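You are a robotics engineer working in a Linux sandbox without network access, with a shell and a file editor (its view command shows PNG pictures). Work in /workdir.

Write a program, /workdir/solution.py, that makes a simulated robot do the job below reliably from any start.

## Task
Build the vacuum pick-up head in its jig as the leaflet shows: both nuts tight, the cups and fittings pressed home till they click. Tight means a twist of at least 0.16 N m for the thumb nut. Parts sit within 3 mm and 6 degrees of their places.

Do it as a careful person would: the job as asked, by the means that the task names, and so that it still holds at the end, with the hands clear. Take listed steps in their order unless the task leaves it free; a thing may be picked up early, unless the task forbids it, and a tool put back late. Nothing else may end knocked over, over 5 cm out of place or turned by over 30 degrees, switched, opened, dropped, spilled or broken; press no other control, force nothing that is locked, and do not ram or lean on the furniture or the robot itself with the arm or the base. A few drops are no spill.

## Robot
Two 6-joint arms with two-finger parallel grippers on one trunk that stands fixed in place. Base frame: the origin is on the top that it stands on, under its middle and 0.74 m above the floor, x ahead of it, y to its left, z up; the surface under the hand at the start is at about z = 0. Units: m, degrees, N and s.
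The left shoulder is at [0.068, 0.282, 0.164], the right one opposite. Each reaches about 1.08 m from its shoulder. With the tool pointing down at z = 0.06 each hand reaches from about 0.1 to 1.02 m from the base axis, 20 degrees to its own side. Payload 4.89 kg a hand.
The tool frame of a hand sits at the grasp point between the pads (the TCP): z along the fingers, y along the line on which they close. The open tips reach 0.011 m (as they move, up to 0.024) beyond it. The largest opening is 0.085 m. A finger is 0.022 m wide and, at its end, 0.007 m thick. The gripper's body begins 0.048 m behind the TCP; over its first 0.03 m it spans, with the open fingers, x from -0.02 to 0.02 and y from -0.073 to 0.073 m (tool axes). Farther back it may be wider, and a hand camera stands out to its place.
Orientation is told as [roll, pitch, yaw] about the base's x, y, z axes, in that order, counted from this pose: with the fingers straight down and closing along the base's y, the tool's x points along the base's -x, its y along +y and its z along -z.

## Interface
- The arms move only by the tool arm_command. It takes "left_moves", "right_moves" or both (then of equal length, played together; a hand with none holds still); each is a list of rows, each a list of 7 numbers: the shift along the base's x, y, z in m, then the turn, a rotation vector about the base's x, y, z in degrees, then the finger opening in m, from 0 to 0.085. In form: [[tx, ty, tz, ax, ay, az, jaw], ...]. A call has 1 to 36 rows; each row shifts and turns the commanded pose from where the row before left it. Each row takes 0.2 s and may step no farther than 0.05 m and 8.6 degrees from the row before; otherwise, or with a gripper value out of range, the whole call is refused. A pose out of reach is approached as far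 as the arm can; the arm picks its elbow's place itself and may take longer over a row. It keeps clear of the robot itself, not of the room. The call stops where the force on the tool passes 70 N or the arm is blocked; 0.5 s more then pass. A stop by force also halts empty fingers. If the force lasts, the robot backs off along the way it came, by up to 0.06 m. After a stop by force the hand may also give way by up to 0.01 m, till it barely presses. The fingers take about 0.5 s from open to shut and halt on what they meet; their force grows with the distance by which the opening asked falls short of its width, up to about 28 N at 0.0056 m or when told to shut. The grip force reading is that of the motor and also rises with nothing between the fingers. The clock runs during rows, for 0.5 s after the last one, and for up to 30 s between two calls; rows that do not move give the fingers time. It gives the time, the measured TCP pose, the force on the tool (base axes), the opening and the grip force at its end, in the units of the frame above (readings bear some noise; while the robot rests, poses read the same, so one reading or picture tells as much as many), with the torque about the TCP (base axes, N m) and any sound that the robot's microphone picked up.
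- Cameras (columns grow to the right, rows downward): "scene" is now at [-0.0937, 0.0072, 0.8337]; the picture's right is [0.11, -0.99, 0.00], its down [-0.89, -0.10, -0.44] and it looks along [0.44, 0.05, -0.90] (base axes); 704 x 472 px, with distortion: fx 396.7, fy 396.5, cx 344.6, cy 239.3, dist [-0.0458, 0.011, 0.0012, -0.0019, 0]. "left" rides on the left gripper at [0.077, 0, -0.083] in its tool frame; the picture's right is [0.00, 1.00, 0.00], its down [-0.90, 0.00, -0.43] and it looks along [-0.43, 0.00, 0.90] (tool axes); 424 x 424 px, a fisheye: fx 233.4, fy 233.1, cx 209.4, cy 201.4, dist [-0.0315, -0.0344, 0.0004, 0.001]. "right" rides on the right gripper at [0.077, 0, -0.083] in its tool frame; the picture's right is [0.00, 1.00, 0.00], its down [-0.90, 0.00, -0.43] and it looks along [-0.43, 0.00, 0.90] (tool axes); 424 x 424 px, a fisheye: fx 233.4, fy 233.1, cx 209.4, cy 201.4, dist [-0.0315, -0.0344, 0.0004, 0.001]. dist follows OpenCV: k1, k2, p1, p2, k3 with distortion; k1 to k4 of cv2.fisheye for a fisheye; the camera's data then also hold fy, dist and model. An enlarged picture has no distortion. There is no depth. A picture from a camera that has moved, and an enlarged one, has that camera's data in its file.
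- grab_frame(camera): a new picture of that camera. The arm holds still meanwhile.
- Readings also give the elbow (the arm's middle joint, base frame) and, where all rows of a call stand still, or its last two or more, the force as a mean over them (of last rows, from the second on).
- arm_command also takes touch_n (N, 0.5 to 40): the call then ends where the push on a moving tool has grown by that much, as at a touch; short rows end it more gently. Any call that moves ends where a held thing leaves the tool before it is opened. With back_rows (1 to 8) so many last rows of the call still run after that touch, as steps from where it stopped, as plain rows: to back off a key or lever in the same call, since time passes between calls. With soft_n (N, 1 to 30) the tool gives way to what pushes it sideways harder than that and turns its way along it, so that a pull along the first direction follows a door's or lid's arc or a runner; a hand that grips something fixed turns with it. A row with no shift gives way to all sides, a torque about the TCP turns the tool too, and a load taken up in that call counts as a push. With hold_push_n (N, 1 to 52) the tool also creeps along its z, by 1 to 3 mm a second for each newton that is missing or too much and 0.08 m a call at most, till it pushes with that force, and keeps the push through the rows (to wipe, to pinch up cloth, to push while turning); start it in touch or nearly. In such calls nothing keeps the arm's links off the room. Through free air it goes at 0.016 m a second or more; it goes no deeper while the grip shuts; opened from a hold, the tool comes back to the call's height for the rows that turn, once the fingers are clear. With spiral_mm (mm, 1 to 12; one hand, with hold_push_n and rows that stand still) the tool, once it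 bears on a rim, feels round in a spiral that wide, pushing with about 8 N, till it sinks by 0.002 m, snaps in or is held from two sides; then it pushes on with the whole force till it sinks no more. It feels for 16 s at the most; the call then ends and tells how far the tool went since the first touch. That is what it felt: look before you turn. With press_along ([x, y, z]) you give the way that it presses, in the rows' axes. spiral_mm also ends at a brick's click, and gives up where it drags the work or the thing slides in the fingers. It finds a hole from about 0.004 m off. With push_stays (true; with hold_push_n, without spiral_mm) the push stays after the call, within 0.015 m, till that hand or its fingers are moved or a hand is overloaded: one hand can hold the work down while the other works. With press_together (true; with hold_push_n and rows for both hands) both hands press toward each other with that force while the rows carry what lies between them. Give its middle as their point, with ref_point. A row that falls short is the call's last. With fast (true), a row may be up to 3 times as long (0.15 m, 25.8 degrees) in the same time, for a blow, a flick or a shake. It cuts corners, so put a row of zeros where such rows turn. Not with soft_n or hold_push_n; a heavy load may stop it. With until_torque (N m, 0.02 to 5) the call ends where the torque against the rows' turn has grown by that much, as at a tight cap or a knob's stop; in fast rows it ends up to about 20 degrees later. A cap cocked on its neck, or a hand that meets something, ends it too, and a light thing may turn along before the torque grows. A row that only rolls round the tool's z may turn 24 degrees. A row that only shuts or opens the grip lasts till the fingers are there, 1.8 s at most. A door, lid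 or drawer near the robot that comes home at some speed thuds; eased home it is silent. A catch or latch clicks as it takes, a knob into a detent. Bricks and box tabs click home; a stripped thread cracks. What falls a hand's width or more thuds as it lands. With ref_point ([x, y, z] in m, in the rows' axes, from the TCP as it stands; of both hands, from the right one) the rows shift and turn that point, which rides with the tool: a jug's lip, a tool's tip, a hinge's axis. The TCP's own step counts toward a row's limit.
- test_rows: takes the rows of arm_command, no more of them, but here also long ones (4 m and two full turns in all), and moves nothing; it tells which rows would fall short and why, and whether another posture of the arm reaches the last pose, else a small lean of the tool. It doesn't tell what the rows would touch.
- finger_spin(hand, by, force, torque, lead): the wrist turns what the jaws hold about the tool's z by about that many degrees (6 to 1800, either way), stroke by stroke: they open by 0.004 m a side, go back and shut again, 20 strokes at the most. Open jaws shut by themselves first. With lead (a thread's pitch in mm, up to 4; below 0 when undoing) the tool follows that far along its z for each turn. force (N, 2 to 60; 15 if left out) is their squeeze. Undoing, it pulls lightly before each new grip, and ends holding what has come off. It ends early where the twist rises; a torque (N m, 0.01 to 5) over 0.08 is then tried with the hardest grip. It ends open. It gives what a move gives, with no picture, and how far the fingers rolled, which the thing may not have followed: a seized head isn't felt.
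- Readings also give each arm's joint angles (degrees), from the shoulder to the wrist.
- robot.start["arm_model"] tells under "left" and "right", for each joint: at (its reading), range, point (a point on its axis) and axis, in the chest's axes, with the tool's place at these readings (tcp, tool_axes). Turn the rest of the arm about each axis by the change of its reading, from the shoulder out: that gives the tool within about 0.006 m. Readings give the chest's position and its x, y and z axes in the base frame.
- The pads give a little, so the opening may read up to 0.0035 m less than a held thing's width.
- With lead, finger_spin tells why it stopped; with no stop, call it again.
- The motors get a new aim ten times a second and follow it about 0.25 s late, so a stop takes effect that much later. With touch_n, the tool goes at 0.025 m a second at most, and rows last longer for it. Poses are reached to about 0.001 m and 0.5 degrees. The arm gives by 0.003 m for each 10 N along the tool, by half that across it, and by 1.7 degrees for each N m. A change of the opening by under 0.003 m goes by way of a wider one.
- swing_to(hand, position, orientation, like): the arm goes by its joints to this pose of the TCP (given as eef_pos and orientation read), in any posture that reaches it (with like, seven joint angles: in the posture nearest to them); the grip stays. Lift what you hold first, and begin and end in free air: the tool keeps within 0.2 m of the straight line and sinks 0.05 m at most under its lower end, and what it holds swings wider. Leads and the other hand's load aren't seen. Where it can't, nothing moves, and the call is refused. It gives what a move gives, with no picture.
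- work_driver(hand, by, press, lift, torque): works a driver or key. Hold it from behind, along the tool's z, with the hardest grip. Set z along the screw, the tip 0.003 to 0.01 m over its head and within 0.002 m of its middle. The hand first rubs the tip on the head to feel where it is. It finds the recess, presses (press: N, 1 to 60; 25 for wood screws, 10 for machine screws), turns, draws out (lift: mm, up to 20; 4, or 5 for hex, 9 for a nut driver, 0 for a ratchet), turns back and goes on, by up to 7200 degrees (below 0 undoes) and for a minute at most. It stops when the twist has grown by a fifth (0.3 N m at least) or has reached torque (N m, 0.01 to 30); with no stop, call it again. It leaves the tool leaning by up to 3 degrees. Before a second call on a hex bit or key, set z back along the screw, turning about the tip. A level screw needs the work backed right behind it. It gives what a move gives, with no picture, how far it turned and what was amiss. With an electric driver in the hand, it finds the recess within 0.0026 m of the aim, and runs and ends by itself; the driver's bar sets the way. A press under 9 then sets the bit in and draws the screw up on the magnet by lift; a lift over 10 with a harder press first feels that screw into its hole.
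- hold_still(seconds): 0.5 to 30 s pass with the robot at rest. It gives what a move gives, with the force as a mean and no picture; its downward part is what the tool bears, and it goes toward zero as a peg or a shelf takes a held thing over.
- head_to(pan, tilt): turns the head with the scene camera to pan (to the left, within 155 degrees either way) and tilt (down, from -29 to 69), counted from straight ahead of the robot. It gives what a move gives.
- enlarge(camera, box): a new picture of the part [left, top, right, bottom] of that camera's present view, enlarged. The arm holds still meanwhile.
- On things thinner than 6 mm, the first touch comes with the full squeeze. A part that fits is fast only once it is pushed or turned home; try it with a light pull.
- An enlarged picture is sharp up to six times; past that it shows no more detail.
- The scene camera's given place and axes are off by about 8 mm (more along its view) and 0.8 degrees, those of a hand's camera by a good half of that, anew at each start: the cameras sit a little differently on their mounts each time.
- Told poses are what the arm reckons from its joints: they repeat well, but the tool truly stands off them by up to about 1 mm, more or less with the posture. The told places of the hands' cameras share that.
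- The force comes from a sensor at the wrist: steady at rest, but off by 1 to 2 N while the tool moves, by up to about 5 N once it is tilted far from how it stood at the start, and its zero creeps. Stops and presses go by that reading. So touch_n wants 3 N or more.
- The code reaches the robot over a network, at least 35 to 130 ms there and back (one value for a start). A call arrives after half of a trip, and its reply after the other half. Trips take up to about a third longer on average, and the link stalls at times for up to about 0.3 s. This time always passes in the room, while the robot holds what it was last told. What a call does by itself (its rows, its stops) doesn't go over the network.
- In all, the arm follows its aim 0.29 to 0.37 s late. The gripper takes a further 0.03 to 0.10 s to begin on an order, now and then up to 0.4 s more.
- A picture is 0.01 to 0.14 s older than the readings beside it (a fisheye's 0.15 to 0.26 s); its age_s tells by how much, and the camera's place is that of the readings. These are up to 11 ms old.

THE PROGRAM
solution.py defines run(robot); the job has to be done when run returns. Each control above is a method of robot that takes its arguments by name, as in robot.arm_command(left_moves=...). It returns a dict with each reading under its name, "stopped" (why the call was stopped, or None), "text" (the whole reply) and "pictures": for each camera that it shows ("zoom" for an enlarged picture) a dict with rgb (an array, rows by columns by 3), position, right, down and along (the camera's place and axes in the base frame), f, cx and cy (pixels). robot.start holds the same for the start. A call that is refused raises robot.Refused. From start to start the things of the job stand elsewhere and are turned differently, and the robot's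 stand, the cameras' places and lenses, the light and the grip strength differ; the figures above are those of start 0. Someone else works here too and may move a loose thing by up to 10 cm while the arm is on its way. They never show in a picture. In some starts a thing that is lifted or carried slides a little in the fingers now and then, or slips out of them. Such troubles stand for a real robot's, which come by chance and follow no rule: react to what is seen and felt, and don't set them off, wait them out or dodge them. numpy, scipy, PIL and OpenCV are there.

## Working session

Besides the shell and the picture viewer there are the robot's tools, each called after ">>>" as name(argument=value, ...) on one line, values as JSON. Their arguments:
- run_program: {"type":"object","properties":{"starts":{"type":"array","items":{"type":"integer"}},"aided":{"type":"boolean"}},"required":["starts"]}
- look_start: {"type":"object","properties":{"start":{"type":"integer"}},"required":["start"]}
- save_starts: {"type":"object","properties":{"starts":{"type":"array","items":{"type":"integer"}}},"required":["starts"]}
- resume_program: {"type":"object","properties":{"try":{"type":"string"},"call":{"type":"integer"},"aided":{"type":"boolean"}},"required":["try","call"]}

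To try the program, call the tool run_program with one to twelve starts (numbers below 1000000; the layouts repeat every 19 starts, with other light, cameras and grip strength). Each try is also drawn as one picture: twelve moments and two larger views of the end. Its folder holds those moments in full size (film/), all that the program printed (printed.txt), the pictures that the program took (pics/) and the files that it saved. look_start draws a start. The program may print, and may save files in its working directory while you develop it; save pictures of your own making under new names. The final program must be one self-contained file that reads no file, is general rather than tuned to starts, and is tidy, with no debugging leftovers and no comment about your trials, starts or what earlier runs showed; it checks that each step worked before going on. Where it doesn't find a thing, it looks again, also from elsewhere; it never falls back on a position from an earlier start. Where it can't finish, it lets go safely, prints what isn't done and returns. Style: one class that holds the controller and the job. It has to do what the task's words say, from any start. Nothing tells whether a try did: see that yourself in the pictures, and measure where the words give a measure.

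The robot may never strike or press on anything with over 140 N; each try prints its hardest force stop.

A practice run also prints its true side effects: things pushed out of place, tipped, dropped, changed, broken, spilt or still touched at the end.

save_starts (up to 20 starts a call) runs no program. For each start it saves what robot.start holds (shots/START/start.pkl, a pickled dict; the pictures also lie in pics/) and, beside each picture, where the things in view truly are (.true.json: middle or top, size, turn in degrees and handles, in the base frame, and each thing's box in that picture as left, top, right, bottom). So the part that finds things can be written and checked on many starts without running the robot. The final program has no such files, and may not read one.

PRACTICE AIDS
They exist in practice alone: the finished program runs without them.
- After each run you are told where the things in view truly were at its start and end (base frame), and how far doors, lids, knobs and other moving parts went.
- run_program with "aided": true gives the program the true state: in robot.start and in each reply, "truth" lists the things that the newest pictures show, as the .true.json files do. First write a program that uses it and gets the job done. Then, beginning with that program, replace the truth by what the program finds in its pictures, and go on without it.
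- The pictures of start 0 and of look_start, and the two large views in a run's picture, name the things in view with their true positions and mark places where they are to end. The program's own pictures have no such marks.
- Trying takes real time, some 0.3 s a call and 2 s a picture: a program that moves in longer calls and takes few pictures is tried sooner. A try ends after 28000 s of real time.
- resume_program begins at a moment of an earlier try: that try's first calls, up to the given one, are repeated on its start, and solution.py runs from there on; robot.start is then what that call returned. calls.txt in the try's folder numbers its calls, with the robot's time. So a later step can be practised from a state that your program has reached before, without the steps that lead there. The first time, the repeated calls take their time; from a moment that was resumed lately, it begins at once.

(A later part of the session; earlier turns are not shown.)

>>> run_program(starts=[1,2,3,4,5,6,7,8])

```text
start 1: the program ran to its end; ended at 1107 s after 489 calls; force stops 0; side effects: none; picture: runs/012_start1/film.png
truly, at the start (base frame, m): vacuum manifold middle [0.436, 0.253, 0.021], turned -72.0 degrees; cover plate middle [0.359, -0.286, 0.017], turned -65.0 degrees; cup stem middle [0.162, 0.32, 0.028], turned -81.0 degrees; cup stem middle [0.169, 0.274, 0.028], turned -81.0 degrees; stem buffer middle [0.125, 0.221, 0.018], turned -81.0 degrees; cup stem middle [0.177, 0.229, 0.028], turned -81.0 degrees; stem buffer middle [0.132, 0.175, 0.018], turned -81.0 degrees; cup stem middle [0.184, 0.183, 0.028], turned -81.0 degrees; suction cup middle [0.086, -0.141, 0.022], turned -58.0 degrees; suction cup middle [0.11, -0.18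, 0.022], turned -58.0 degrees; suction cup middle [0.134, -0.219, 0.022], turned -58.0 degrees; suction cup middle [0.159, -0.258, 0.022], turned -58.0 degrees; air fitting middle [0.179, -0.191, 0.021], turned -58.0 degrees; air fitting middle [0.13, -0.113, 0.021], turned -58.0 degrees; vacuum sensor middle [0.203, -0.23, 0.027], turned -58.0 degrees; exhaust silencer middle [0.154, -0.152, 0.027], turned -58.0 degrees
truly, at the end (base frame, m): vacuum manifold middle [0.236, -0.016, 0.029], turned -90.0 degrees; cover plate middle [0.225, -0.016, 0.037], turned -90.0 degrees; cup stem middle [0.224, -0.076, 0.046], turned 140.0 degrees; cup stem middle [0.224, -0.036, 0.046], turned 149.0 degrees; cup stem middle [0.224, 0.004, 0.046], turned -81.0 degrees; cup stem middle [0.224, 0.044, 0.046], turned -81.0 degrees; suction cup middle [0.225, 0.044, 0.068], turned -178.0 degrees; suction cup middle [0.224, -0.036, 0.068], turned -57.0 degrees; suction cup middle [0.224, 0.004, 0.068], turned -57.0 degrees; suction cup middle [0.224, -0.076, 0.068], turned 61.0 degrees; air fitting middle [0.254, 0.038, 0.041], turned -32.0 degrees; air fitting middle [0.254, 0.002, 0.041], turned 150.0 degrees; vacuum sensor middle [0.253, -0.034, 0.047], turned -58.0 degrees; exhaust silencer middle [0.253, -0.07, 0.047], turned -58.0 degrees; thumb nut middle [0.225, 0.084, 0.047], turned -110.0 degrees; thumb nut middle [0.224, -0.116, 0.047], turned -90.0 degrees
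buffer the part slipped out of the fingers

start 2: the program ran to its end; ended at 331 s after 216 calls; force stops 0; side effects: none; picture: runs/012_start2/film.png
truly, at the start (base frame, m): vacuum manifold middle [0.453, 0.254, 0.021], turned -90.0 degrees; cover plate middle [0.357, -0.166, 0.017], turned -91.0 degrees; stem buffer middle [0.189, 0.385, 0.018], turned -68.0 degrees; cup stem middle [0.237, 0.405, 0.028], turned -68.0 degrees; stem buffer middle [0.207, 0.342, 0.018], turned -68.0 degrees; cup stem middle [0.255, 0.362, 0.028], turned -68.0 degrees; stem buffer middle [0.224, 0.3, 0.018], turned -68.0 degrees; cup stem middle [0.272, 0.32, 0.028], turned -68.0 degrees; stem buffer middle [0.242, 0.257, 0.018], turned -68.0 degrees; cup stem middle [0.29, 0.277, 0.028], turned -68.0 degrees; suction cup middle [0.18, -0.163, 0.022], turned -105.0 degrees; suction cup middle [0.168, -0.207, 0.022], turned -105.0 degrees; suction cup middle [0.156, -0.251, 0.022], turned -105.0 degrees; suction cup middle [0.144, -0.296, 0.022], turned -105.0 degrees; air fitting middle [0.206, -0.265, 0.021], turned -105.0 degrees; air fitting middle [0.23, -0.176, 0.021], turned -105.0 degrees
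truly, at the end (base frame, m): vacuum manifold middle [0.237, 0.035, 0.029], turned -90.0 degrees; cover plate middle [0.357, -0.166, 0.017], turned -91.0 degrees; stem buffer middle [0.226, -0.025, 0.02], turned 122.0 degrees; cup stem middle [0.237, 0.405, 0.028], turned -68.0 degrees; stem buffer middle [0.228, 0.015, 0.038], turned -81.0 degrees; cup stem middle [0.132, -0.005, 0.005], turned 92.0 degrees; stem buffer middle [0.225, 0.055, 0.02], turned -68.0 degrees; cup stem middle [0.226, 0.094, 0.046], turned -68.0 degrees; stem buffer middle [0.225, 0.095, 0.02], turned -67.0 degrees; cup stem middle [0.226, 0.055, 0.046], turned -68.0 degrees; suction cup middle [0.18, -0.163, 0.022], turned -105.0 degrees; suction cup middle [0.168, -0.207, 0.022], turned -105.0 degrees; suction cup middle [0.156, -0.251, 0.022], turned -105.0 degrees; suction cup middle [0.144, -0.296, 0.022], turned -105.0 degrees; air fitting middle [0.206, -0.265, 0.021], turned -105.0 degrees; air fitting middle [0.23, -0.176, 0.021], turned -105.0 degrees
buffer the part slipped out of the fingers
stem the right hand did not get there: None
n occurred:

Traceback (most recent call last):
  File "solution.py", line 987, in run
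    experiment(b) if 'experiment' in globals() else b.build()
    ~~~~~~~~~~^^^
  File "solution.py", line 1005, in experiment
    b.release(0.01); b.survey()
    ~~~~~~~~~^^^^^^
  File "solution.py", line 793, in release
    self.move(raised(self.pose(), 0.045), step=0.015)
    ~~~~~~~~~^^^^^^^^^^^^^^^^^^^^^^^^^^^^^^^^^^^^^^^^
  File "solution.py", line 287, in move
    raise Setback(f"the {self.hand} hand did not get there: {self.now['stopped']}")
<run_path>.Setback: the right hand did not get there: None

start 3: the program ran to its end; ended at 1025 s after 460 calls; force stops 0; side effects: none; picture: runs/012_start3/film.png
truly, at the start (base frame, m): vacuum manifold middle [0.47, 0.241, 0.021], turned -91.0 degrees; cover plate middle [0.33, -0.188, 0.017], turned -107.0 degrees; stem buffer middle [0.295, 0.401, 0.018], turned -126.0 degrees; cup stem middle [0.337, 0.37, 0.028], turned -126.0 degrees; stem buffer middle [0.268, 0.363, 0.018], turned -126.0 degrees; cup stem middle [0.31, 0.333, 0.028], turned -126.0 degrees; stem buffer middle [0.241, 0.326, 0.018], turned -126.0 degrees; cup stem middle [0.283, 0.296, 0.028], turned -126.0 degrees; stem buffer middle [0.214, 0.289, 0.018], turned -126.0 degrees; cup stem middle [0.256, 0.258, 0.028], turned -126.0 degrees; suction cup middle [0.069, -0.132, 0.022], turned -58.0 degrees; suction cup middle [0.093, -0.171, 0.022], turned -58.0 degrees; suction cup middle [0.118, -0.21, 0.022], turned -58.0 degrees; suction cup middle [0.143, -0.249, 0.022], turned -58.0 degrees; air fitting middle [0.162, -0.182, 0.021], turned -58.0 degrees; air fitting middle [0.112, -0.104, 0.021], turned -58.0 degrees
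truly, at the end (base frame, m): vacuum manifold middle [0.237, 0.035, 0.029], turned -90.0 degrees; cover plate middle [0.225, 0.035, 0.037], turned -90.0 degrees; stem buffer middle [0.225, -0.026, 0.02], turned -122.0 degrees; cup stem middle [0.225, -0.026, 0.046], turned -126.0 degrees; stem buffer middle [0.225, 0.014, 0.02], turned -124.0 degrees; cup stem middle [0.225, 0.054, 0.046], turned -127.0 degrees; stem buffer middle [0.225, 0.054, 0.02], turned -125.0 degrees; cup stem middle [0.225, 0.014, 0.046], turned -127.0 degrees; stem buffer middle [0.225, 0.094, 0.02], turned -126.0 degrees; cup stem middle [0.225, 0.094, 0.046], turned -125.0 degrees; suction cup middle [0.225, 0.094, 0.068], turned -169.0 degrees; suction cup middle [0.225, 0.054, 0.068], turned -58.0 degrees; suction cup middle [0.225, 0.014, 0.068], turned -57.0 degrees; suction cup middle [0.225, -0.026, 0.068], turned 57.0 degrees; air fitting middle [0.254, 0.053, 0.041], turned -30.0 degrees; air fitting middle [0.254, 0.089, 0.041], turned 147.0 degrees

start 4: the program ran to its end; ended at 1079 s after 483 calls; force stops 0; side effects: none; picture: runs/012_start4/film.png
truly, at the start (base frame, m): vacuum manifold middle [0.382, 0.169, 0.021], turned -107.0 degrees; cover plate middle [0.352, -0.349, 0.017], turned -97.0 degrees; stem buffer middle [0.163, 0.27, 0.018], turned -117.0 degrees; cup stem middle [0.209, 0.247, 0.028], turned -117.0 degrees; stem buffer middle [0.142, 0.229, 0.018], turned -117.0 degrees; cup stem middle [0.188, 0.206, 0.028], turned -117.0 degrees; stem buffer middle [0.121, 0.188, 0.018], turned -117.0 degrees; cup stem middle [0.167, 0.165, 0.028], turned -117.0 degrees; stem buffer middle [0.1, 0.148, 0.018], turned -117.0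 degrees; cup stem middle [0.146, 0.124, 0.028], turned -117.0 degrees; suction cup middle [0.203, -0.277, 0.022], turned -103.0 degrees; suction cup middle [0.193, -0.322, 0.022], turned -103.0 degrees; suction cup middle [0.183, -0.367, 0.022], turned -103.0 degrees; suction cup middle [0.173, -0.412, 0.022], turned -103.0 degrees; air fitting middle [0.234, -0.378, 0.021], turned -103.0 degrees; air fitting middle [0.254, -0.288, 0.021], turned -103.0 degrees
truly, at the end (base frame, m): vacuum manifold middle [0.237, -0.065, 0.029], turned -90.0 degrees; cover plate middle [0.225, -0.066, 0.037], turned -90.0 degrees; cup stem middle [0.225, -0.126, 0.046], turned -124.0 degrees; cup stem middle [0.225, -0.086, 0.046], turned -118.0 degrees; cup stem middle [0.225, -0.046, 0.046], turned -122.0 degrees; cup stem middle [0.225, -0.006, 0.046], turned -118.0 degrees; suction cup middle [0.225, -0.006, 0.068], turned -102.0 degrees; suction cup middle [0.225, -0.046, 0.068], turned 40.0 degrees; suction cup middle [0.225, -0.126, 0.068], turned 56.0 degrees; suction cup middle [0.225, -0.086, 0.068], turned 43.0 degrees; air fitting middle [0.254, -0.047, 0.041], turned 78.0 degrees; air fitting middle [0.254, -0.011, 0.041], turned -90.0 degrees; vacuum sensor middle [0.254, -0.083, 0.047], turned 78.0 degrees; exhaust silencer middle [0.254, -0.119, 0.047], turned -103.0 degrees; thumb nut middle [0.225, -0.165, 0.047], turned -140.0 degrees; thumb nut middle [0.225, 0.035, 0.047], turned -94.0 degrees
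stem the part slipped out of the fingers

start 5: the program ran to its end; ended at 1072 s after 479 calls; force stops 0; side effects: none; picture: runs/012_start5/film.png
truly, at the start (base frame, m): vacuum manifold middle [0.447, 0.208, 0.021], turned -100.0 degrees; cover plate middle [0.404, -0.16, 0.017], turned -105.0 degrees; stem buffer middle [0.25, 0.395, 0.018], turned -96.0 degrees; cup stem middle [0.302, 0.39, 0.028], turned -96.0 degrees; stem buffer middle [0.246, 0.35, 0.018], turned -96.0 degrees; cup stem middle [0.297, 0.345, 0.028], turned -96.0 degrees; stem buffer middle [0.241, 0.304, 0.018], turned -96.0 degrees; cup stem middle [0.293, 0.299, 0.028], turned -96.0 degrees; stem buffer middle [0.237, 0.258, 0.018], turned -96.0 degrees; cup stem middle [0.288, 0.253, 0.028], turned -96.0 degrees; suction cup middle [0.187, -0.194, 0.022], turned -96.0 degrees; suction cup middle [0.182, -0.239, 0.022], turned -96.0 degrees; suction cup middle [0.177, -0.285, 0.022], turned -96.0 degrees; suction cup middle [0.172, -0.331, 0.022], turned -96.0 degrees; air fitting middle [0.229, -0.291, 0.021], turned -96.0 degrees; air fitting middle [0.239, -0.199, 0.021], turned -96.0 degrees
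truly, at the end (base frame, m): vacuum manifold middle [0.237, 0.035, 0.029], turned -90.0 degrees; cover plate middle [0.225, 0.036, 0.037], turned -90.0 degrees; cup stem middle [0.225, -0.025, 0.046], turned -98.0 degrees; cup stem middle [0.225, 0.056, 0.046], turned -96.0 degrees; cup stem middle [0.224, 0.015, 0.046], turned -96.0 degrees; cup stem middle [0.224, 0.096, 0.046], turned -97.0 degrees; suction cup middle [0.225, 0.056, 0.068], turned -98.0 degrees; suction cup middle [0.224, 0.096, 0.068], turned -98.0 degrees; suction cup middle [0.224, 0.015, 0.068], turned 36.0 degrees; suction cup middle [0.225, -0.025, 0.068], turned 47.0 degrees; air fitting middle [0.254, 0.089, 0.041], turned -91.0 degrees; air fitting middle [0.254, 0.053, 0.041], turned -91.0 degrees; vacuum sensor middle [0.254, 0.017, 0.047], turned 58.0 degrees; exhaust silencer middle [0.254, -0.019, 0.047], turned -97.0 degrees; thumb nut middle [0.225, -0.065, 0.047], turned -109.0 degrees; thumb nut middle [0.225, 0.135, 0.047], turned -135.0 degrees
fitting the fitting is not where it was

start 6: the program ran to its end; ended at 823 s after 339 calls; force stops 0; side effects: none; picture: runs/012_start6/film.png
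truly, at the start (base frame, m): vacuum manifold middle [0.436, 0.213, 0.021], turned -94.0 degrees; cover plate middle [0.434, -0.209, 0.017], turned -101.0 degrees; cup stem middle [0.124, 0.322, 0.028], turned -59.0 degrees; stem buffer middle [0.103, 0.256, 0.018], turned -59.0 degrees; cup stem middle [0.147, 0.282, 0.028], turned -59.0 degrees; stem buffer middle [0.126, 0.216, 0.018], turned -59.0 degrees; cup stem middle [0.171, 0.243, 0.028], turned -59.0 degrees; stem buffer middle [0.149, 0.177, 0.018], turned -59.0 degrees; cup stem middle [0.194, 0.203, 0.028], turned -59.0 degrees; suction cup middle [0.127, -0.151, 0.022], turned -113.0 degrees; suction cup middle [0.109, -0.194, 0.022], turned -113.0 degrees; suction cup middle [0.092, -0.236, 0.022], turned -113.0 degrees; air fitting middle [0.14, -0.256, 0.021], turned -113.0 degrees; air fitting middle [0.175, -0.171, 0.021], turned -113.0 degrees; vacuum sensor middle [0.122, -0.299, 0.027], turned -113.0 degrees; exhaust silencer middle [0.157, -0.214, 0.027], turned -113.0 degrees
truly, at the end (base frame, m): vacuum manifold middle [0.237, 0.035, 0.029], turned -90.0 degrees; cover plate middle [0.225, 0.034, 0.037], turned -90.0 degrees; cup stem middle [0.225, -0.026, 0.046], turned 168.0 degrees; stem buffer middle [0.224, 0.095, 0.02], turned -168.0 degrees; cup stem middle [0.225, 0.055, 0.046], turned 152.0 degrees; stem buffer middle [0.225, 0.015, 0.02], turned -54.0 degrees; cup stem middle [0.225, 0.015, 0.046], turned -56.0 degrees; stem buffer middle [0.225, 0.055, 0.02], turned -55.0 degrees; cup stem middle [0.225, 0.095, 0.046], turned -58.0 degrees; suction cup middle [0.127, -0.151, 0.022], turned -113.0 degrees; suction cup middle [0.109, -0.194, 0.022], turned -113.0 degrees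; suction cup middle [0.092, -0.236, 0.022], turned -113.0 degrees; suction cup middle [0.074, -0.279, 0.022], turned -113.0 degrees; air fitting middle [0.254, 0.089, 0.041], turned 30.0 degrees; air fitting middle [0.276, -0.167, 0.008], turned 145.0 degrees; vacuum sensor middle [0.122, -0.299, 0.027], turned -113.0 degrees
fitting the part slipped out of the fingers
fitting no fitting is in sight
g handling of the above exception, another exception occurred:

Traceback (most recent call last):
  File "solution.py", line 987, in run
    experiment(b) if 'experiment' in globals() else b.build()
    ~~~~~~~~~~^^^
  File "solution.py", line 1004, in experiment
    b.look(corners(b.pose()[:3,3]*[1,1,0]-(0.1,0.1,0),b.pose()[:3,3]*[1,1,0]+(0.1,0.1,0)))
                   ~~~~~~^^
  File "solution.py", line 233, in pose
    roll, pitch, yaw = self.now[hand + "_orientation"]
                                ~~~~~^~~~~~~~~~~~~~~~
TypeError: unsupported operand type(s) for +: 'NoneType' and 'str'

start 7: the program ran to its end; ended at 215 s after 119 calls; force stops 0; side effects: none; picture: runs/012_start7/film.png
truly, at the start (base frame, m): vacuum manifold middle [0.43, 0.239, 0.021], turned -89.0 degrees; cover plate middle [0.462, -0.146, 0.017], turned -90.0 degrees; stem buffer middle [0.109, 0.235, 0.018], turned -92.0 degrees; cup stem middle [0.161, 0.233, 0.028], turned -92.0 degrees; stem buffer middle [0.108, 0.189, 0.018], turned -92.0 degrees; cup stem middle [0.16, 0.187, 0.028], turned -92.0 degrees; stem buffer middle [0.106, 0.143, 0.018], turned -92.0 degrees; cup stem middle [0.158, 0.141, 0.028], turned -92.0 degrees; suction cup middle [0.215, -0.168, 0.022], turned -107.0 degrees; suction cup middle [0.202, -0.212, 0.022], turned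 -107.0 degrees; suction cup middle [0.189, -0.256, 0.022], turned -107.0 degrees; suction cup middle [0.176, -0.3, 0.022], turned -107.0 degrees; air fitting middle [0.239, -0.271, 0.021], turned -107.0 degrees; air fitting middle [0.265, -0.183, 0.021], turned -107.0 degrees; vacuum sensor middle [0.226, -0.315, 0.027], turned -107.0 degrees; exhaust silencer middle [0.252, -0.227, 0.027], turned -107.0 degrees
truly, at the end (base frame, m): vacuum manifold middle [0.238, 0.049, 0.034], turned -90.0 degrees; cover plate middle [0.462, -0.146, 0.017], turned -90.0 degrees; stem buffer middle [0.111, 0.281, 0.018], turned -92.0 degrees; cup stem middle [0.163, 0.279, 0.028], turned -92.0 degrees; stem buffer middle [0.225, 0.109, 0.045], turned -177.0 degrees; cup stem middle [0.161, 0.233, 0.028], turned -92.0 degrees; stem buffer middle [0.108, 0.189, 0.018], turned -92.0 degrees; cup stem middle [0.16, 0.187, 0.028], turned -92.0 degrees; stem buffer middle [0.108, 0.142, 0.019], turned -163.0 degrees; cup stem middle [0.158, 0.141, 0.028], turned -92.0 degrees; suction cup middle [0.215, -0.168, 0.022], turned -107.0 degrees; suction cup middle [0.202, -0.212, 0.022], turned -107.0 degrees; suction cup middle [0.189, -0.256, 0.022], turned -107.0 degrees; suction cup middle [0.176, -0.3, 0.022], turned -107.0 degrees; air fitting middle [0.239, -0.271, 0.021], turned -107.0 degrees; air fitting middle [0.265, -0.183, 0.021], turned -107.0 degrees
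manifold the part slipped out of the fingers
buffer the part slipped out of the fingers
buffer the right hand did not get there: None
n occurred:

Traceback (most recent call last):
  File "solution.py", line 987, in run
    experiment(b) if 'experiment' in globals() else b.build()
    ~~~~~~~~~~^^^
  File "solution.py", line 1005, in experiment
    b.release(0.01); b.survey()
    ~~~~~~~~~^^^^^^
  File "solution.py", line 793, in release
    self.move(raised(self.pose(), 0.045), step=0.015)
    ~~~~~~~~~^^^^^^^^^^^^^^^^^^^^^^^^^^^^^^^^^^^^^^^^
  File "solution.py", line 287, in move
    raise Setback(f"the {self.hand} hand did not get there: {self.now['stopped']}")
<run_path>.Setback: the right hand did not get there: None

start 8: the program ran to its end; ended at 1052 s after 474 calls; force stops 0; side effects: none; picture: runs/012_start8/film.png
truly, at the start (base frame, m): vacuum manifold middle [0.438, 0.244, 0.021], turned -75.0 degrees; cover plate middle [0.453, -0.171, 0.017], turned -86.0 degrees; stem buffer middle [0.267, 0.398, 0.018], turned -116.0 degrees; cup stem middle [0.314, 0.375, 0.028], turned -116.0 degrees; stem buffer middle [0.247, 0.356, 0.018], turned -116.0 degrees; cup stem middle [0.294, 0.333, 0.028], turned -116.0 degrees; stem buffer middle [0.227, 0.315, 0.018], turned -116.0 degrees; cup stem middle [0.274, 0.292, 0.028], turned -116.0 degrees; stem buffer middle [0.207, 0.273, 0.018], turned -116.0 degrees; cup stem middle [0.253, 0.251, 0.028], turned -116.0 degrees; suction cup middle [0.224, -0.186, 0.022], turned -118.0 degrees; suction cup middle [0.202, -0.226, 0.022], turned -118.0 degrees; suction cup middle [0.181, -0.267, 0.022], turned -118.0 degrees; suction cup middle [0.159, -0.308, 0.022], turned -118.0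 degrees; air fitting middle [0.227, -0.291, 0.021], turned -118.0 degrees; air fitting middle [0.27, -0.21, 0.021], turned -118.0 degrees
truly, at the end (base frame, m): vacuum manifold middle [0.237, 0.035, 0.029], turned -90.0 degrees; cover plate middle [0.225, 0.036, 0.037], turned -90.0 degrees; stem buffer middle [0.225, -0.025, 0.02], turned -119.0 degrees; cup stem middle [0.225, -0.025, 0.046], turned -115.0 degrees; stem buffer middle [0.225, 0.015, 0.02], turned -119.0 degrees; cup stem middle [0.225, 0.015, 0.046], turned -116.0 degrees; stem buffer middle [0.224, 0.056, 0.02], turned -121.0 degrees; cup stem middle [0.224, 0.056, 0.046], turned -121.0 degrees; stem buffer middle [0.224, 0.095, 0.02], turned -122.0 degrees; cup stem middle [0.224, 0.095, 0.046], turned -120.0 degrees; suction cup middle [0.224, 0.056, 0.068], turned -120.0 degrees; suction cup middle [0.225, 0.015, 0.068], turned -119.0 degrees; suction cup middle [0.225, -0.025, 0.068], turned -120.0 degrees; suction cup middle [0.224, 0.095, 0.068], turned 11.0 degrees; air fitting middle [0.254, 0.089, 0.041], turned -89.0 degrees; air fitting middle [0.254, 0.053, 0.041], turned -89.0 degrees
```

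```bash
cd /workdir; for s in 1 2 4 6 7; do echo "== $s"; grep -B4 -A0 "SETBACK" runs/012_start$s/log.txt | cut -c1-230; done; grep -h KEYS runs/012_start*/log.txt | cut -c1-200 | sort | uniq | head -8
```

```text
== 1
#62 t108.4 arm_ r n3 j26  -> [116.3, 299.9, 66.5] [-0.4, -15.0, 115.8] F[1.4, 0.6, -0.4] M[-0.03, 0.21, 0.07] w25.9 g0.1 
#63 t111.0 arm_ r n9 j26 {'touch_n': 6} -> [112.7, 306.8, 42.3] [0.0, -14.8, 116.1] F[0.3, 0.8, 0.3] M[-0.1, 0.05, 0.02] w25.9 g0.0 
#64 t112.2 arm_ r n1 j0  -> [112.7, 306.8, 42.3] [0.0, -14.9, 116.6] F[0.1, 0.6, 0.2] M[-0.07, 0.04, 0.01] w13.9 g24.6 
#66 t114.3 arm_ r n5 j0  -> [112.8, 306.7, 54.3] [0.0, -14.9, 116.6] F[0.4, 0.1, -0.6] M[0.01, 0.07, 0.01] w0.0 g20.0 
SETBACK buffer the part slipped out of the fingers
== 2
#101 t160.0 arm_ r n5 j0  -> [207.0, 343.3, 53.3] [0.3, -0.4, 150.7] F[0.1, -0.2, -0.2] M[0.01, -0.01, -0.02] w13.9 g43.1 
#102 t161.4 arm_ r n3 j0  -> [206.8, 343.2, 91.4] [0.3, -0.4, 150.7] F[-0.3, 0.0, -0.7] M[-0.01, -0.05, -0.02] w13.9 g43.3 
#103 t164.4 arm_ r n28 j0  -> [233.8, 234.2, 92.5] [-0.1, -0.4, 105.7] F[0.0, -0.1, 0.4] M[0.02, -0.03, 0.01] w0.0 g34.4 stopped in row 13 (right hand): the held thing left the tool; the commanded pose is now the measured one
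KEYS {'stopped in row 13 (right hand)': 'the held thing left the tool; the commanded pose is now the measured one'}
SETBACK buffer the part slipped out of the fingers
--
#210 t325.3 arm_ r n21 j0  -> [225.4, 13.6, 90.3] [0.3, -0.1, -0.1] F[0.2, -0.5, -0.3] M[0.06, -0.01, 0.02] w7.9 g42.3 
   fit v[211] ring_outline share 0.70 pose [226.2 35.1 34.0] ypr[-90.1   0.    0. ] delta [-0.6 -0.2 0.0] ypr[0. 0. 0.]
   fit v[212] outline share 0.59 pose [225.7 13.5 54.0] ypr[-0.1 -0.1  0.3] delta [0.1 -0.3 0.0] ypr[0. 0. 0.]
#213 t326.9 arm_ r n3 j0  -> [226.2, 15.8, 82.7] [-0.1, 0.4, -0.1] F[-4.1, -1.5, 19.9] M[-0.06, 0.11, -0.01] w7.9 g42.3 
SETBACK stem the right hand did not get there: None
== 4
#186 t288.0 arm_ r n4 j0  -> [209.3, 247.1, 57.4] [0.4, 0.0, -0.4] F[0.3, 0.2, -1.5] M[-0.04, 0.05, 0.0] w7.9 g30.6 
#187 t289.6 arm_ r n4 j0  -> [209.4, 245.6, 111.0] [0.4, 0.0, -0.4] F[0.2, 0.9, -1.2] M[-0.16, 0.03, 0.01] w7.9 g31.1 
#188 t292.0 arm_ r n21 j0  -> [215.5, 106.9, 111.4] [0.5, 0.0, -0.4] F[0.1, 1.3, -0.6] M[-0.17, 0.01, 0.02] w0.0 g24.7 stopped in row 10 (right hand): the held thing left the tool; the commanded pose is now the measured one
KEYS {'stopped in row 10 (right hand)': 'the held thing left the tool; the commanded pose is now the measured one'}
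SETBACK stem the part slipped out of the fingers
== 6
#326 t802.7 arm_ l n4 j0  -> [173.6, -170.6, 58.9] [0.2, -0.1, -22.8] F[-1.1, -0.5, -0.4] M[0.06, -0.17, 0.0] w15.9 g44.9 
#327 t804.2 arm_ l n4 j0  -> [174.2, -171.2, 117.5] [0.2, -0.1, -22.8] F[-0.3, -0.1, -0.2] M[0.01, -0.08, 0.0] w15.9 g44.5 
#328 t806.6 arm_ l n16 j0  -> [219.7, -44.0, 117.5] [-0.5, 0.1, -9.9] F[-0.9, -1.0, 0.4] M[0.09, -0.11, 0.01] w0.0 g36.3 stopped in row 10 (left hand): the held thing left the tool; the commanded pose is now the measured one
KEYS {'stopped in row 10 (left hand)': 'the held thing left the tool; the commanded pose is now the measured one'}
SETBACK fitting the part slipped out of the fingers
--
#332 t811.0 arm_ l n3 j10  -> [219.2, -45.9, 282.3] [-0.6, 0.0, -10.1] F[-0.9, 0.2, 0.0] M[-0.02, -0.14, 0.01] w9.9 g0.1 
#333 t814.5 arm_ l n13 j10  -> [479.6, 285.9, 400.5] [0.3, 0.2, -0.1] F[-0.4, -0.3, 0.4] M[0.04, -0.08, 0.0] w9.9 g0.1 
#334 t822.1 arm_ l n34 j10  -> [-393.0, 670.6, 451.3] [-0.1, 0.0, 166.2] F[-0.5, -0.3, 0.1] M[0.05, -0.09, 0.01] w9.9 g0.1 
STEP fitting -0.018 1
SETBACK fitting no fitting is in sight
== 7
#38 t76.0 arm_ r n1 j0  -> [430.0, 239.4, 27.5] [-0.4, -0.1, 91.1] F[0.1, 0.4, -0.4] M[-0.22, -0.06, 0.05] w58.0 g39.4 
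#39 t77.8 arm_ r n5 j0  -> [429.7, 239.5, 39.4] [-0.4, 0.1, 91.1] F[0.0, 0.2, -4.9] M[-0.02, -0.02, -0.01] w58.0 g39.8 
#40 t79.7 arm_ r n4 j0  -> [429.6, 239.4, 87.1] [-0.2, -0.1, 91.1] F[0.0, -0.1, -0.2] M[0.02, 0.0, -0.01] w0.0 g25.4 stopped in row 4 (right hand): the held thing left the tool; the commanded pose is now the measured one
KEYS {'stopped in row 4 (right hand)': 'the held thing left the tool; the commanded pose is now the measured one'}
SETBACK manifold the part slipped out of the fingers
--
#83 t155.5 arm_ r n1 j26  -> [107.8, 141.3, 43.1] [0.0, -0.2, 0.0] F[0.2, -0.3, -0.1] M[0.06, 0.03, 0.01] w26.5 g0.1 
#84 t156.7 arm_ r n1 j0  -> [108.1, 141.4, 43.6] [0.0, -0.2, 0.0] F[-0.6, 0.0, 2.2] M[-0.02, -0.08, 0.0] w14.3 g39.6 
#86 t158.4 arm_ r n4 j0  -> [108.0, 141.4, 54.6] [0.0, -0.2, 0.0] F[0.2, -0.5, -0.5] M[0.09, 0.02, -0.01] w14.3 g40.0 
#87 t159.7 arm_ r n3 j0  -> [107.9, 141.0, 93.6] [0.0, -0.2, 0.0] F[-0.8, -0.3, -0.4] M[0.05, -0.11, -0.01] w0.0 g29.4 
SETBACK buffer the part slipped out of the fingers
--
   fit v[113] ring_outline share 0.77 pose [230.1 46.7 34.0] ypr[-91.2   0.    0. ] delta [2.4 3.5 0.0] ypr[-1.2  0.   0. ]
   fit v[114] outline share 0.98 pose [225.8 109.7 53.2] ypr[ 0.1  0.3 -0.4] delta [-0.3 0.1 -0.0] ypr[-0.  0. -0.]
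#115 t209.6 arm_ r n3 j0  -> [230.4, 107.0, 73.3] [0.6, -0.2, -1.2] F[-2.5, -0.8, 6.8] M[0.01, 0.01, 0.01] w14.0 g39.9 
#116 t210.9 arm_ r n3 j0  -> [230.7, 107.3, 73.1] [-0.2, 0.2, -1.2] F[-5.0, -0.8, 19.3] M[-0.04, 0.01, 0.0] w14.0 g39.6 
SETBACK buffer the right hand did not get there: None
KEYS {"right joints allow a turn about the tool's z of": [150.0, -190.0]}
KEYS {"right joints allow a turn about the tool's z of": [160.0, -180.0]}
KEYS {"right joints allow a turn about the tool's z of": [160.0, -190.0]}
KEYS {"right joints allow a turn about the tool's z of": [170.0, -170.0]}
KEYS {'fingers rolled': 720.0, 'strokes': 6}
KEYS {'heard': 'snap', 'stopped in row 5 (left hand)': "the force on the tool changed by as much as was asked; the commanded pose now lies on the row's line, as far along as the tool got"}
KEYS {'heard': 'snap', 'stopped in row 6 (left hand)': "the force on the tool changed by as much as was asked; the commanded pose now lies on the row's line, as far along as the tool got"}
KEYS {'heard': 'snap'}
```

```bash
cd /workdir && grep -A2 -B1 " fing " runs/012_start3/log.txt | cut -c1-330 | head -24; for s in 3 8; do grep -B1 "touch_n': 25" runs/012_start$s/log.txt | grep -v '^--' | cut -c1-200; done
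```

```text
KEYS {'stopped in row 5 (right hand)': "the force on the tool changed by as much as was asked; the commanded pose now lies on the row's line, as far along as the tool got"}
#246 t413.9 fing r n1 j0 {'hand': 'right', 'by': 720, 'lead': 1.0, 'torque': 0.25} -> [224.4, 135.0, 71.0] [0.5, 0.1, 0.3] F[0.5, -0.1, -0.1] M[0.03, 0.06, -0.01] w32.8 g0.1  fingers rolled: 720.0 strokes: 6
KEYS {'strokes': 6, 'fingers rolled': 720.0}
#247 t464.9 fing r n1 j0 {'hand': 'right', 'by': 720, 'lead': 1.0, 'torque': 0.25} -> [224.4, 134.6, 68.6] [0.9, -0.2, 0.7] F[0.0, 0.3, -0.2] M[-0.02, -0.01, -0.02] w32.8 g0.1  fingers rolled: 720.0 strokes: 6
#248 t516.0 fing r n1 j0 {'hand': 'right', 'by': 720, 'lead': 1.0, 'torque': 0.25} -> [224.4, 133.6, 66.5] [1.8, -0.6, 0.8] F[-0.1, 0.3, -0.7] M[-0.02, -0.04, -0.02] w33.1 g0.0  fingers rolled: 720.0 strokes: 6
#249 t527.8 fing r n1 j0 {'hand': 'right', 'by': 720, 'lead': 1.0, 'torque': 0.25} -> [224.6, 133.9, 66.6] [1.1, -0.1, -15.0] F[-0.5, 0.2, -0.6] M[0.0, -0.1, -0.01] w32.8 g0.1 the twist at the wrist rose to the torque asked for fingers rolled: 8.0 strokes: 2 stopped: the twist at the wrist rose to the torque asked for
#250 t529.0 arm_ r n1 j38  -> [224.6, 133.9, 66.6] [1.1, -0.1, -15.0] F[-0.4, 0.4, -0.4] M[-0.03, -0.08, -0.01] w37.6 g0.1 
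#251 t531.0 arm_ r n6 j38  -> [224.5, 134.0, 111.4] [1.1, -0.1, -15.0] F[-0.2, 0.2, -0.8] M[0.0, -0.04, -0.03] w37.6 g0.0 
--
#267 t551.7 arm_ r n5 j0 {'touch_n': 4} -> [223.0, -65.8, 73.7] [0.1, 0.2, -0.2] F[-0.2, 0.7, 0.4] M[0.01, -0.04, 0.01] w21.6 g38.9 stopped in row 5 (right hand): TOUCH
#268 t601.1 fing r n1 j0 {'hand': 'right', 'by': 720, 'lead': 1.0, 'torque': 0.25} -> [224.5, -65.3, 71.0] [-0.2, 0.3, 0.3] F[-0.5, 0.1, -0.8] M[0.01, -0.09, -0.01] w32.4 g0.1  fingers rolled: 720.0 strokes: 6
#269 t651.5 fing r n1 j0 {'hand': 'right', 'by': 720, 'lead': 1.0, 'torque': 0.25} -> [224.3, -65.6, 68.9] [-0.3, 0.9, 0.5] F[-0.3, -0.1, -0.7] M[0.04, -0.07, -0.01] w32.4 g0.0  fingers rolled: 720.0 strokes: 6
#270 t702.2 fing r n1 j0 {'hand': 'right', 'by': 720, 'lead': 1.0, 'torque': 0.25} -> [224.3, -65.0, 66.2] [-0.8, 1.7, 0.7] F[-0.7, -0.3, -0.3] M[0.06, -0.13, -0.01] w31.7 g0.0  fingers rolled: 720.0 strokes: 6
#271 t714.9 fing r n1 j0 {'hand': 'right', 'by': 720, 'lead': 1.0, 'torque': 0.25} -> [224.4, -65.1, 66.1] [-0.6, 1.0, -32.9] F[-0.5, -0.1, -0.7] M[0.05, -0.09, 0.0] w31.7 g0.0 the twist at the wrist rose to the torque asked for fingers rolled: 18.0 strokes: 2 stopped: the twist at the wrist rose to the torque asked for
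#272 t716.1 arm_ r n1 j37  -> [224.4, -65.1, 66.1] [-0.6, 1.0, -32.9] F[-0.6, -0.1, -0.9] M[0.04, -0.1, 0.0] w36.4 g0.0 
#273 t718.1 arm_ r n6 j37  -> [224.3, -65.1, 110.9] [-0.6, 1.0, -32.9] F[-0.8, 0.1, -1.1] M[0.02, -0.12, -0.01] w36.4 g0.0 
KEYS {'stopped in row 4 (left hand)': "the force on the tool changed by as much as was asked; the commanded pose now lies on the row's line, as far along as the tool got"}
#311 t800.0 arm_ l n7 j0 {'touch_n': 25} -> [254.1, 88.1, 66.6] [0.0, -0.3, -0.2] F[0.1, 1.8, 0.7] M[-0.31, 0.02, 0.03] w15.7 g39.7 stopped in row 7 (left hand): TOUCH heard: snap
KEYS {'stopped in row 5 (left hand)': "the force on the tool changed by as much as was asked; the commanded pose now lies on the row's line, as far along as the tool got"}
#330 t826.8 arm_ l n5 j0 {'touch_n': 25} -> [253.7, 52.1, 66.6] [-0.1, -0.2, 0.1] F[0.3, 1.4, 1.0] M[-0.13, -0.02, 0.0] w15.7 g38.3 stopped in row 5 (left hand): TOUCH
#348 t852.4 arm_ l n5 j0 {'touch_n': 6} -> [253.5, 16.2, 73.7] [0.2, -0.1, -0.4] F[-0.5, 0.8, -0.5] M[-0.04, 0.03, -0.04] w17.6 g38.5 stopped in row 5 (left hand): TOUCH
#349 t854.5 arm_ l n7 j0 {'touch_n': 25} -> [253.6, 16.3, 68.0] [-0.3, -0.2, -0.5] F[-0.1, 1.3, 0.7] M[-0.11, -0.02, -0.04] w17.6 g39.2 stopped in row 7 (left hand): TOUCH heard: snap
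#367 t878.7 arm_ l n5 j0 {'touch_n': 6} -> [254.0, -20.4, 75.7] [-0.2, 0.1, -0.3] F[0.2, 1.9, -0.6] M[-0.11, 0.04, -0.02] w15.7 g39.0 stopped in row 4 (left hand): TOUCH
#368 t880.8 arm_ l n7 j0 {'touch_n': 25} -> [253.9, -19.8, 70.3] [-0.1, -0.2, -0.3] F[0.3, 0.9, 0.9] M[-0.12, -0.01, -0.02] w15.7 g38.9 stopped in row 7 (left hand): TOUCH heard: snap
#388 t918.1 arm_ l n5 j0 {'touch_n': 6} -> [224.4, 93.9, 87.5] [0.0, 0.1, -0.2] F[0.1, 1.0, 1.5] M[-0.12, -0.05, -0.03] w20.3 g38.9 stopped in row 5 (left hand): TOUCH heard: snap
#389 t920.0 arm_ l n5 j0 {'touch_n': 25} -> [224.5, 93.8, 87.4] [0.0, -0.1, -0.2] F[0.0, 0.9, 2.3] M[-0.14, -0.07, -0.02] w20.3 g39.1 stopped in row 5 (left hand): TOUCH
#407 t945.5 arm_ l n5 j0 {'touch_n': 6} -> [224.5, 54.0, 88.9] [-0.1, -0.1, -0.4] F[1.0, 1.9, 1.3] M[-0.14, 0.06, -0.01] w20.3 g38.8 stopped in row 5 (left hand): TOUCH heard: snap
#408 t947.3 arm_ l n5 j0 {'touch_n': 25} -> [224.7, 53.6, 88.8] [0.0, -0.1, 0.0] F[0.8, 1.1, 1.9] M[-0.15, 0.04, -0.05] w20.3 g38.4 stopped in row 5 (left hand): TOUCH
#428 t974.4 arm_ l n5 j0 {'touch_n': 6} -> [224.4, 13.5, 88.2] [0.2, -0.1, 0.4] F[0.2, 1.2, 1.2] M[-0.15, 0.0, -0.01] w20.3 g38.6 stopped in row 5 (left hand): TOUCH heard: snap
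#429 t976.1 arm_ l n5 j0 {'touch_n': 25} -> [224.7, 13.4, 88.0] [0.1, 0.1, 0.4] F[0.6, 1.1, 1.9] M[-0.14, 0.04, -0.03] w20.3 g39.2 stopped in row 5 (left hand): TOUCH
#447 t1003.7 arm_ l n5 j0 {'touch_n': 6} -> [225.1, -25.9, 88.4] [-0.3, 0.2, -0.1] F[0.3, 1.5, 1.7] M[-0.11, -0.05, -0.04] w20.3 g38.5 stopped in row 5 (left hand): TOUCH heard: snap
#448 t1005.5 arm_ l n5 j0 {'touch_n': 25} -> [225.0, -26.4, 88.3] [0.1, -0.1, -0.1] F[0.5, 1.4, 1.8] M[-0.14, -0.01, -0.02] w20.3 g39.2 stopped in row 5 (left hand): TOUCH
KEYS {'stopped in row 4 (left hand)': "the force on the tool changed by as much as was asked; the commanded pose now lies on the row's line, as far along as the tool got"}
#312 t811.8 arm_ l n7 j0 {'touch_n': 25} -> [255.3, 88.9, 60.0] [-0.1, -0.2, -0.4] F[-0.7, 2.7, 17.1] M[0.23, -0.06, 0.01] w16.0 g31.2  heard: snap
KEYS {'stopped in row 6 (left hand)': "the force on the tool changed by as much as was asked; the commanded pose now lies on the row's line, as far along as the tool got"}
#332 t840.7 arm_ l n5 j0 {'touch_n': 25} -> [255.5, 53.2, 60.6] [-0.1, -0.1, -0.3] F[-2.5, 2.9, 16.9] M[0.23, -0.11, 0.02] w16.0 g30.8 
KEYS {'stopped in row 5 (left hand)': "the force on the tool changed by as much as was asked; the commanded pose now lies on the row's line, as far along as the tool got"}
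#354 t876.8 arm_ l n5 j0 {'touch_n': 25} -> [254.2, 17.3, 63.2] [-0.1, -0.1, -0.2] F[-0.5, 0.1, 0.7] M[0.05, -0.16, 0.01] w17.7 g30.3 stopped in row 5 (left hand): TOUCH
#374 t904.4 arm_ l n6 j0 {'touch_n': 6} -> [252.9, -18.7, 76.0] [-0.2, -0.3, -0.2] F[-1.0, -0.8, -1.2] M[0.11, -0.13, 0.02] w16.0 g31.3 stopped in row 5 (left hand): TOUCH
#375 t906.5 arm_ l n7 j0 {'touch_n': 25} -> [253.5, -18.7, 68.8] [0.1, 0.1, -0.1] F[0.5, -1.5, -2.0] M[0.12, -0.08, 0.02] w16.0 g30.8 stopped in row 7 (left hand): TOUCH heard: snap
#396 t939.6 arm_ l n1 j0  -> [225.4, 94.8, 87.9] [0.1, 0.2, -0.1] F[0.3, -1.0, 1.0] M[0.18, 0.0, 0.03] w20.4 g30.4 
#397 t941.5 arm_ l n5 j0 {'touch_n': 25} -> [225.9, 94.8, 86.4] [-0.2, -0.3, -0.1] F[0.1, 0.1, 0.0] M[0.14, -0.15, 0.01] w20.4 g30.9 stopped in row 5 (left hand): TOUCH
#418 t970.2 arm_ l n1 j0  -> [224.3, 55.9, 87.5] [-0.2, -0.3, 0.2] F[1.6, -1.3, 0.4] M[0.05, -0.11, 0.01] w20.4 g31.0 
#419 t972.1 arm_ l n5 j0 {'touch_n': 25} -> [224.7, 55.0, 85.6] [-0.2, -0.3, 0.2] F[2.2, -2.0, -0.6] M[0.06, -0.23, 0.01] w20.4 g31.0 stopped in row 5 (left hand): TOUCH
#439 t999.9 arm_ l n5 j0 {'touch_n': 6} -> [225.1, 14.9, 87.9] [0.1, -0.3, 0.2] F[-0.3, -0.5, 1.2] M[0.12, -0.06, 0.01] w20.4 g30.8 stopped in row 5 (left hand): TOUCH heard: snap
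#440 t1001.9 arm_ l n5 j0 {'touch_n': 25} -> [225.1, 14.4, 85.8] [0.3, -0.6, 0.3] F[0.3, -0.3, 1.1] M[0.15, -0.01, 0.02] w20.4 g30.5 stopped in row 5 (left hand): TOUCH
#461 t1030.7 arm_ l n1 j0  -> [224.9, -24.7, 88.0] [0.0, -0.4, 0.2] F[-0.8, -0.4, 0.6] M[0.15, -0.16, 0.01] w20.4 g31.1 
#462 t1032.6 arm_ l n5 j0 {'touch_n': 25} -> [225.8, -25.7, 86.8] [0.0, -0.1, -0.3] F[0.0, 0.5, 0.3] M[0.04, -0.05, 0.0] w20.4 g31.2 stopped in row 5 (left hand): TOUCH
```

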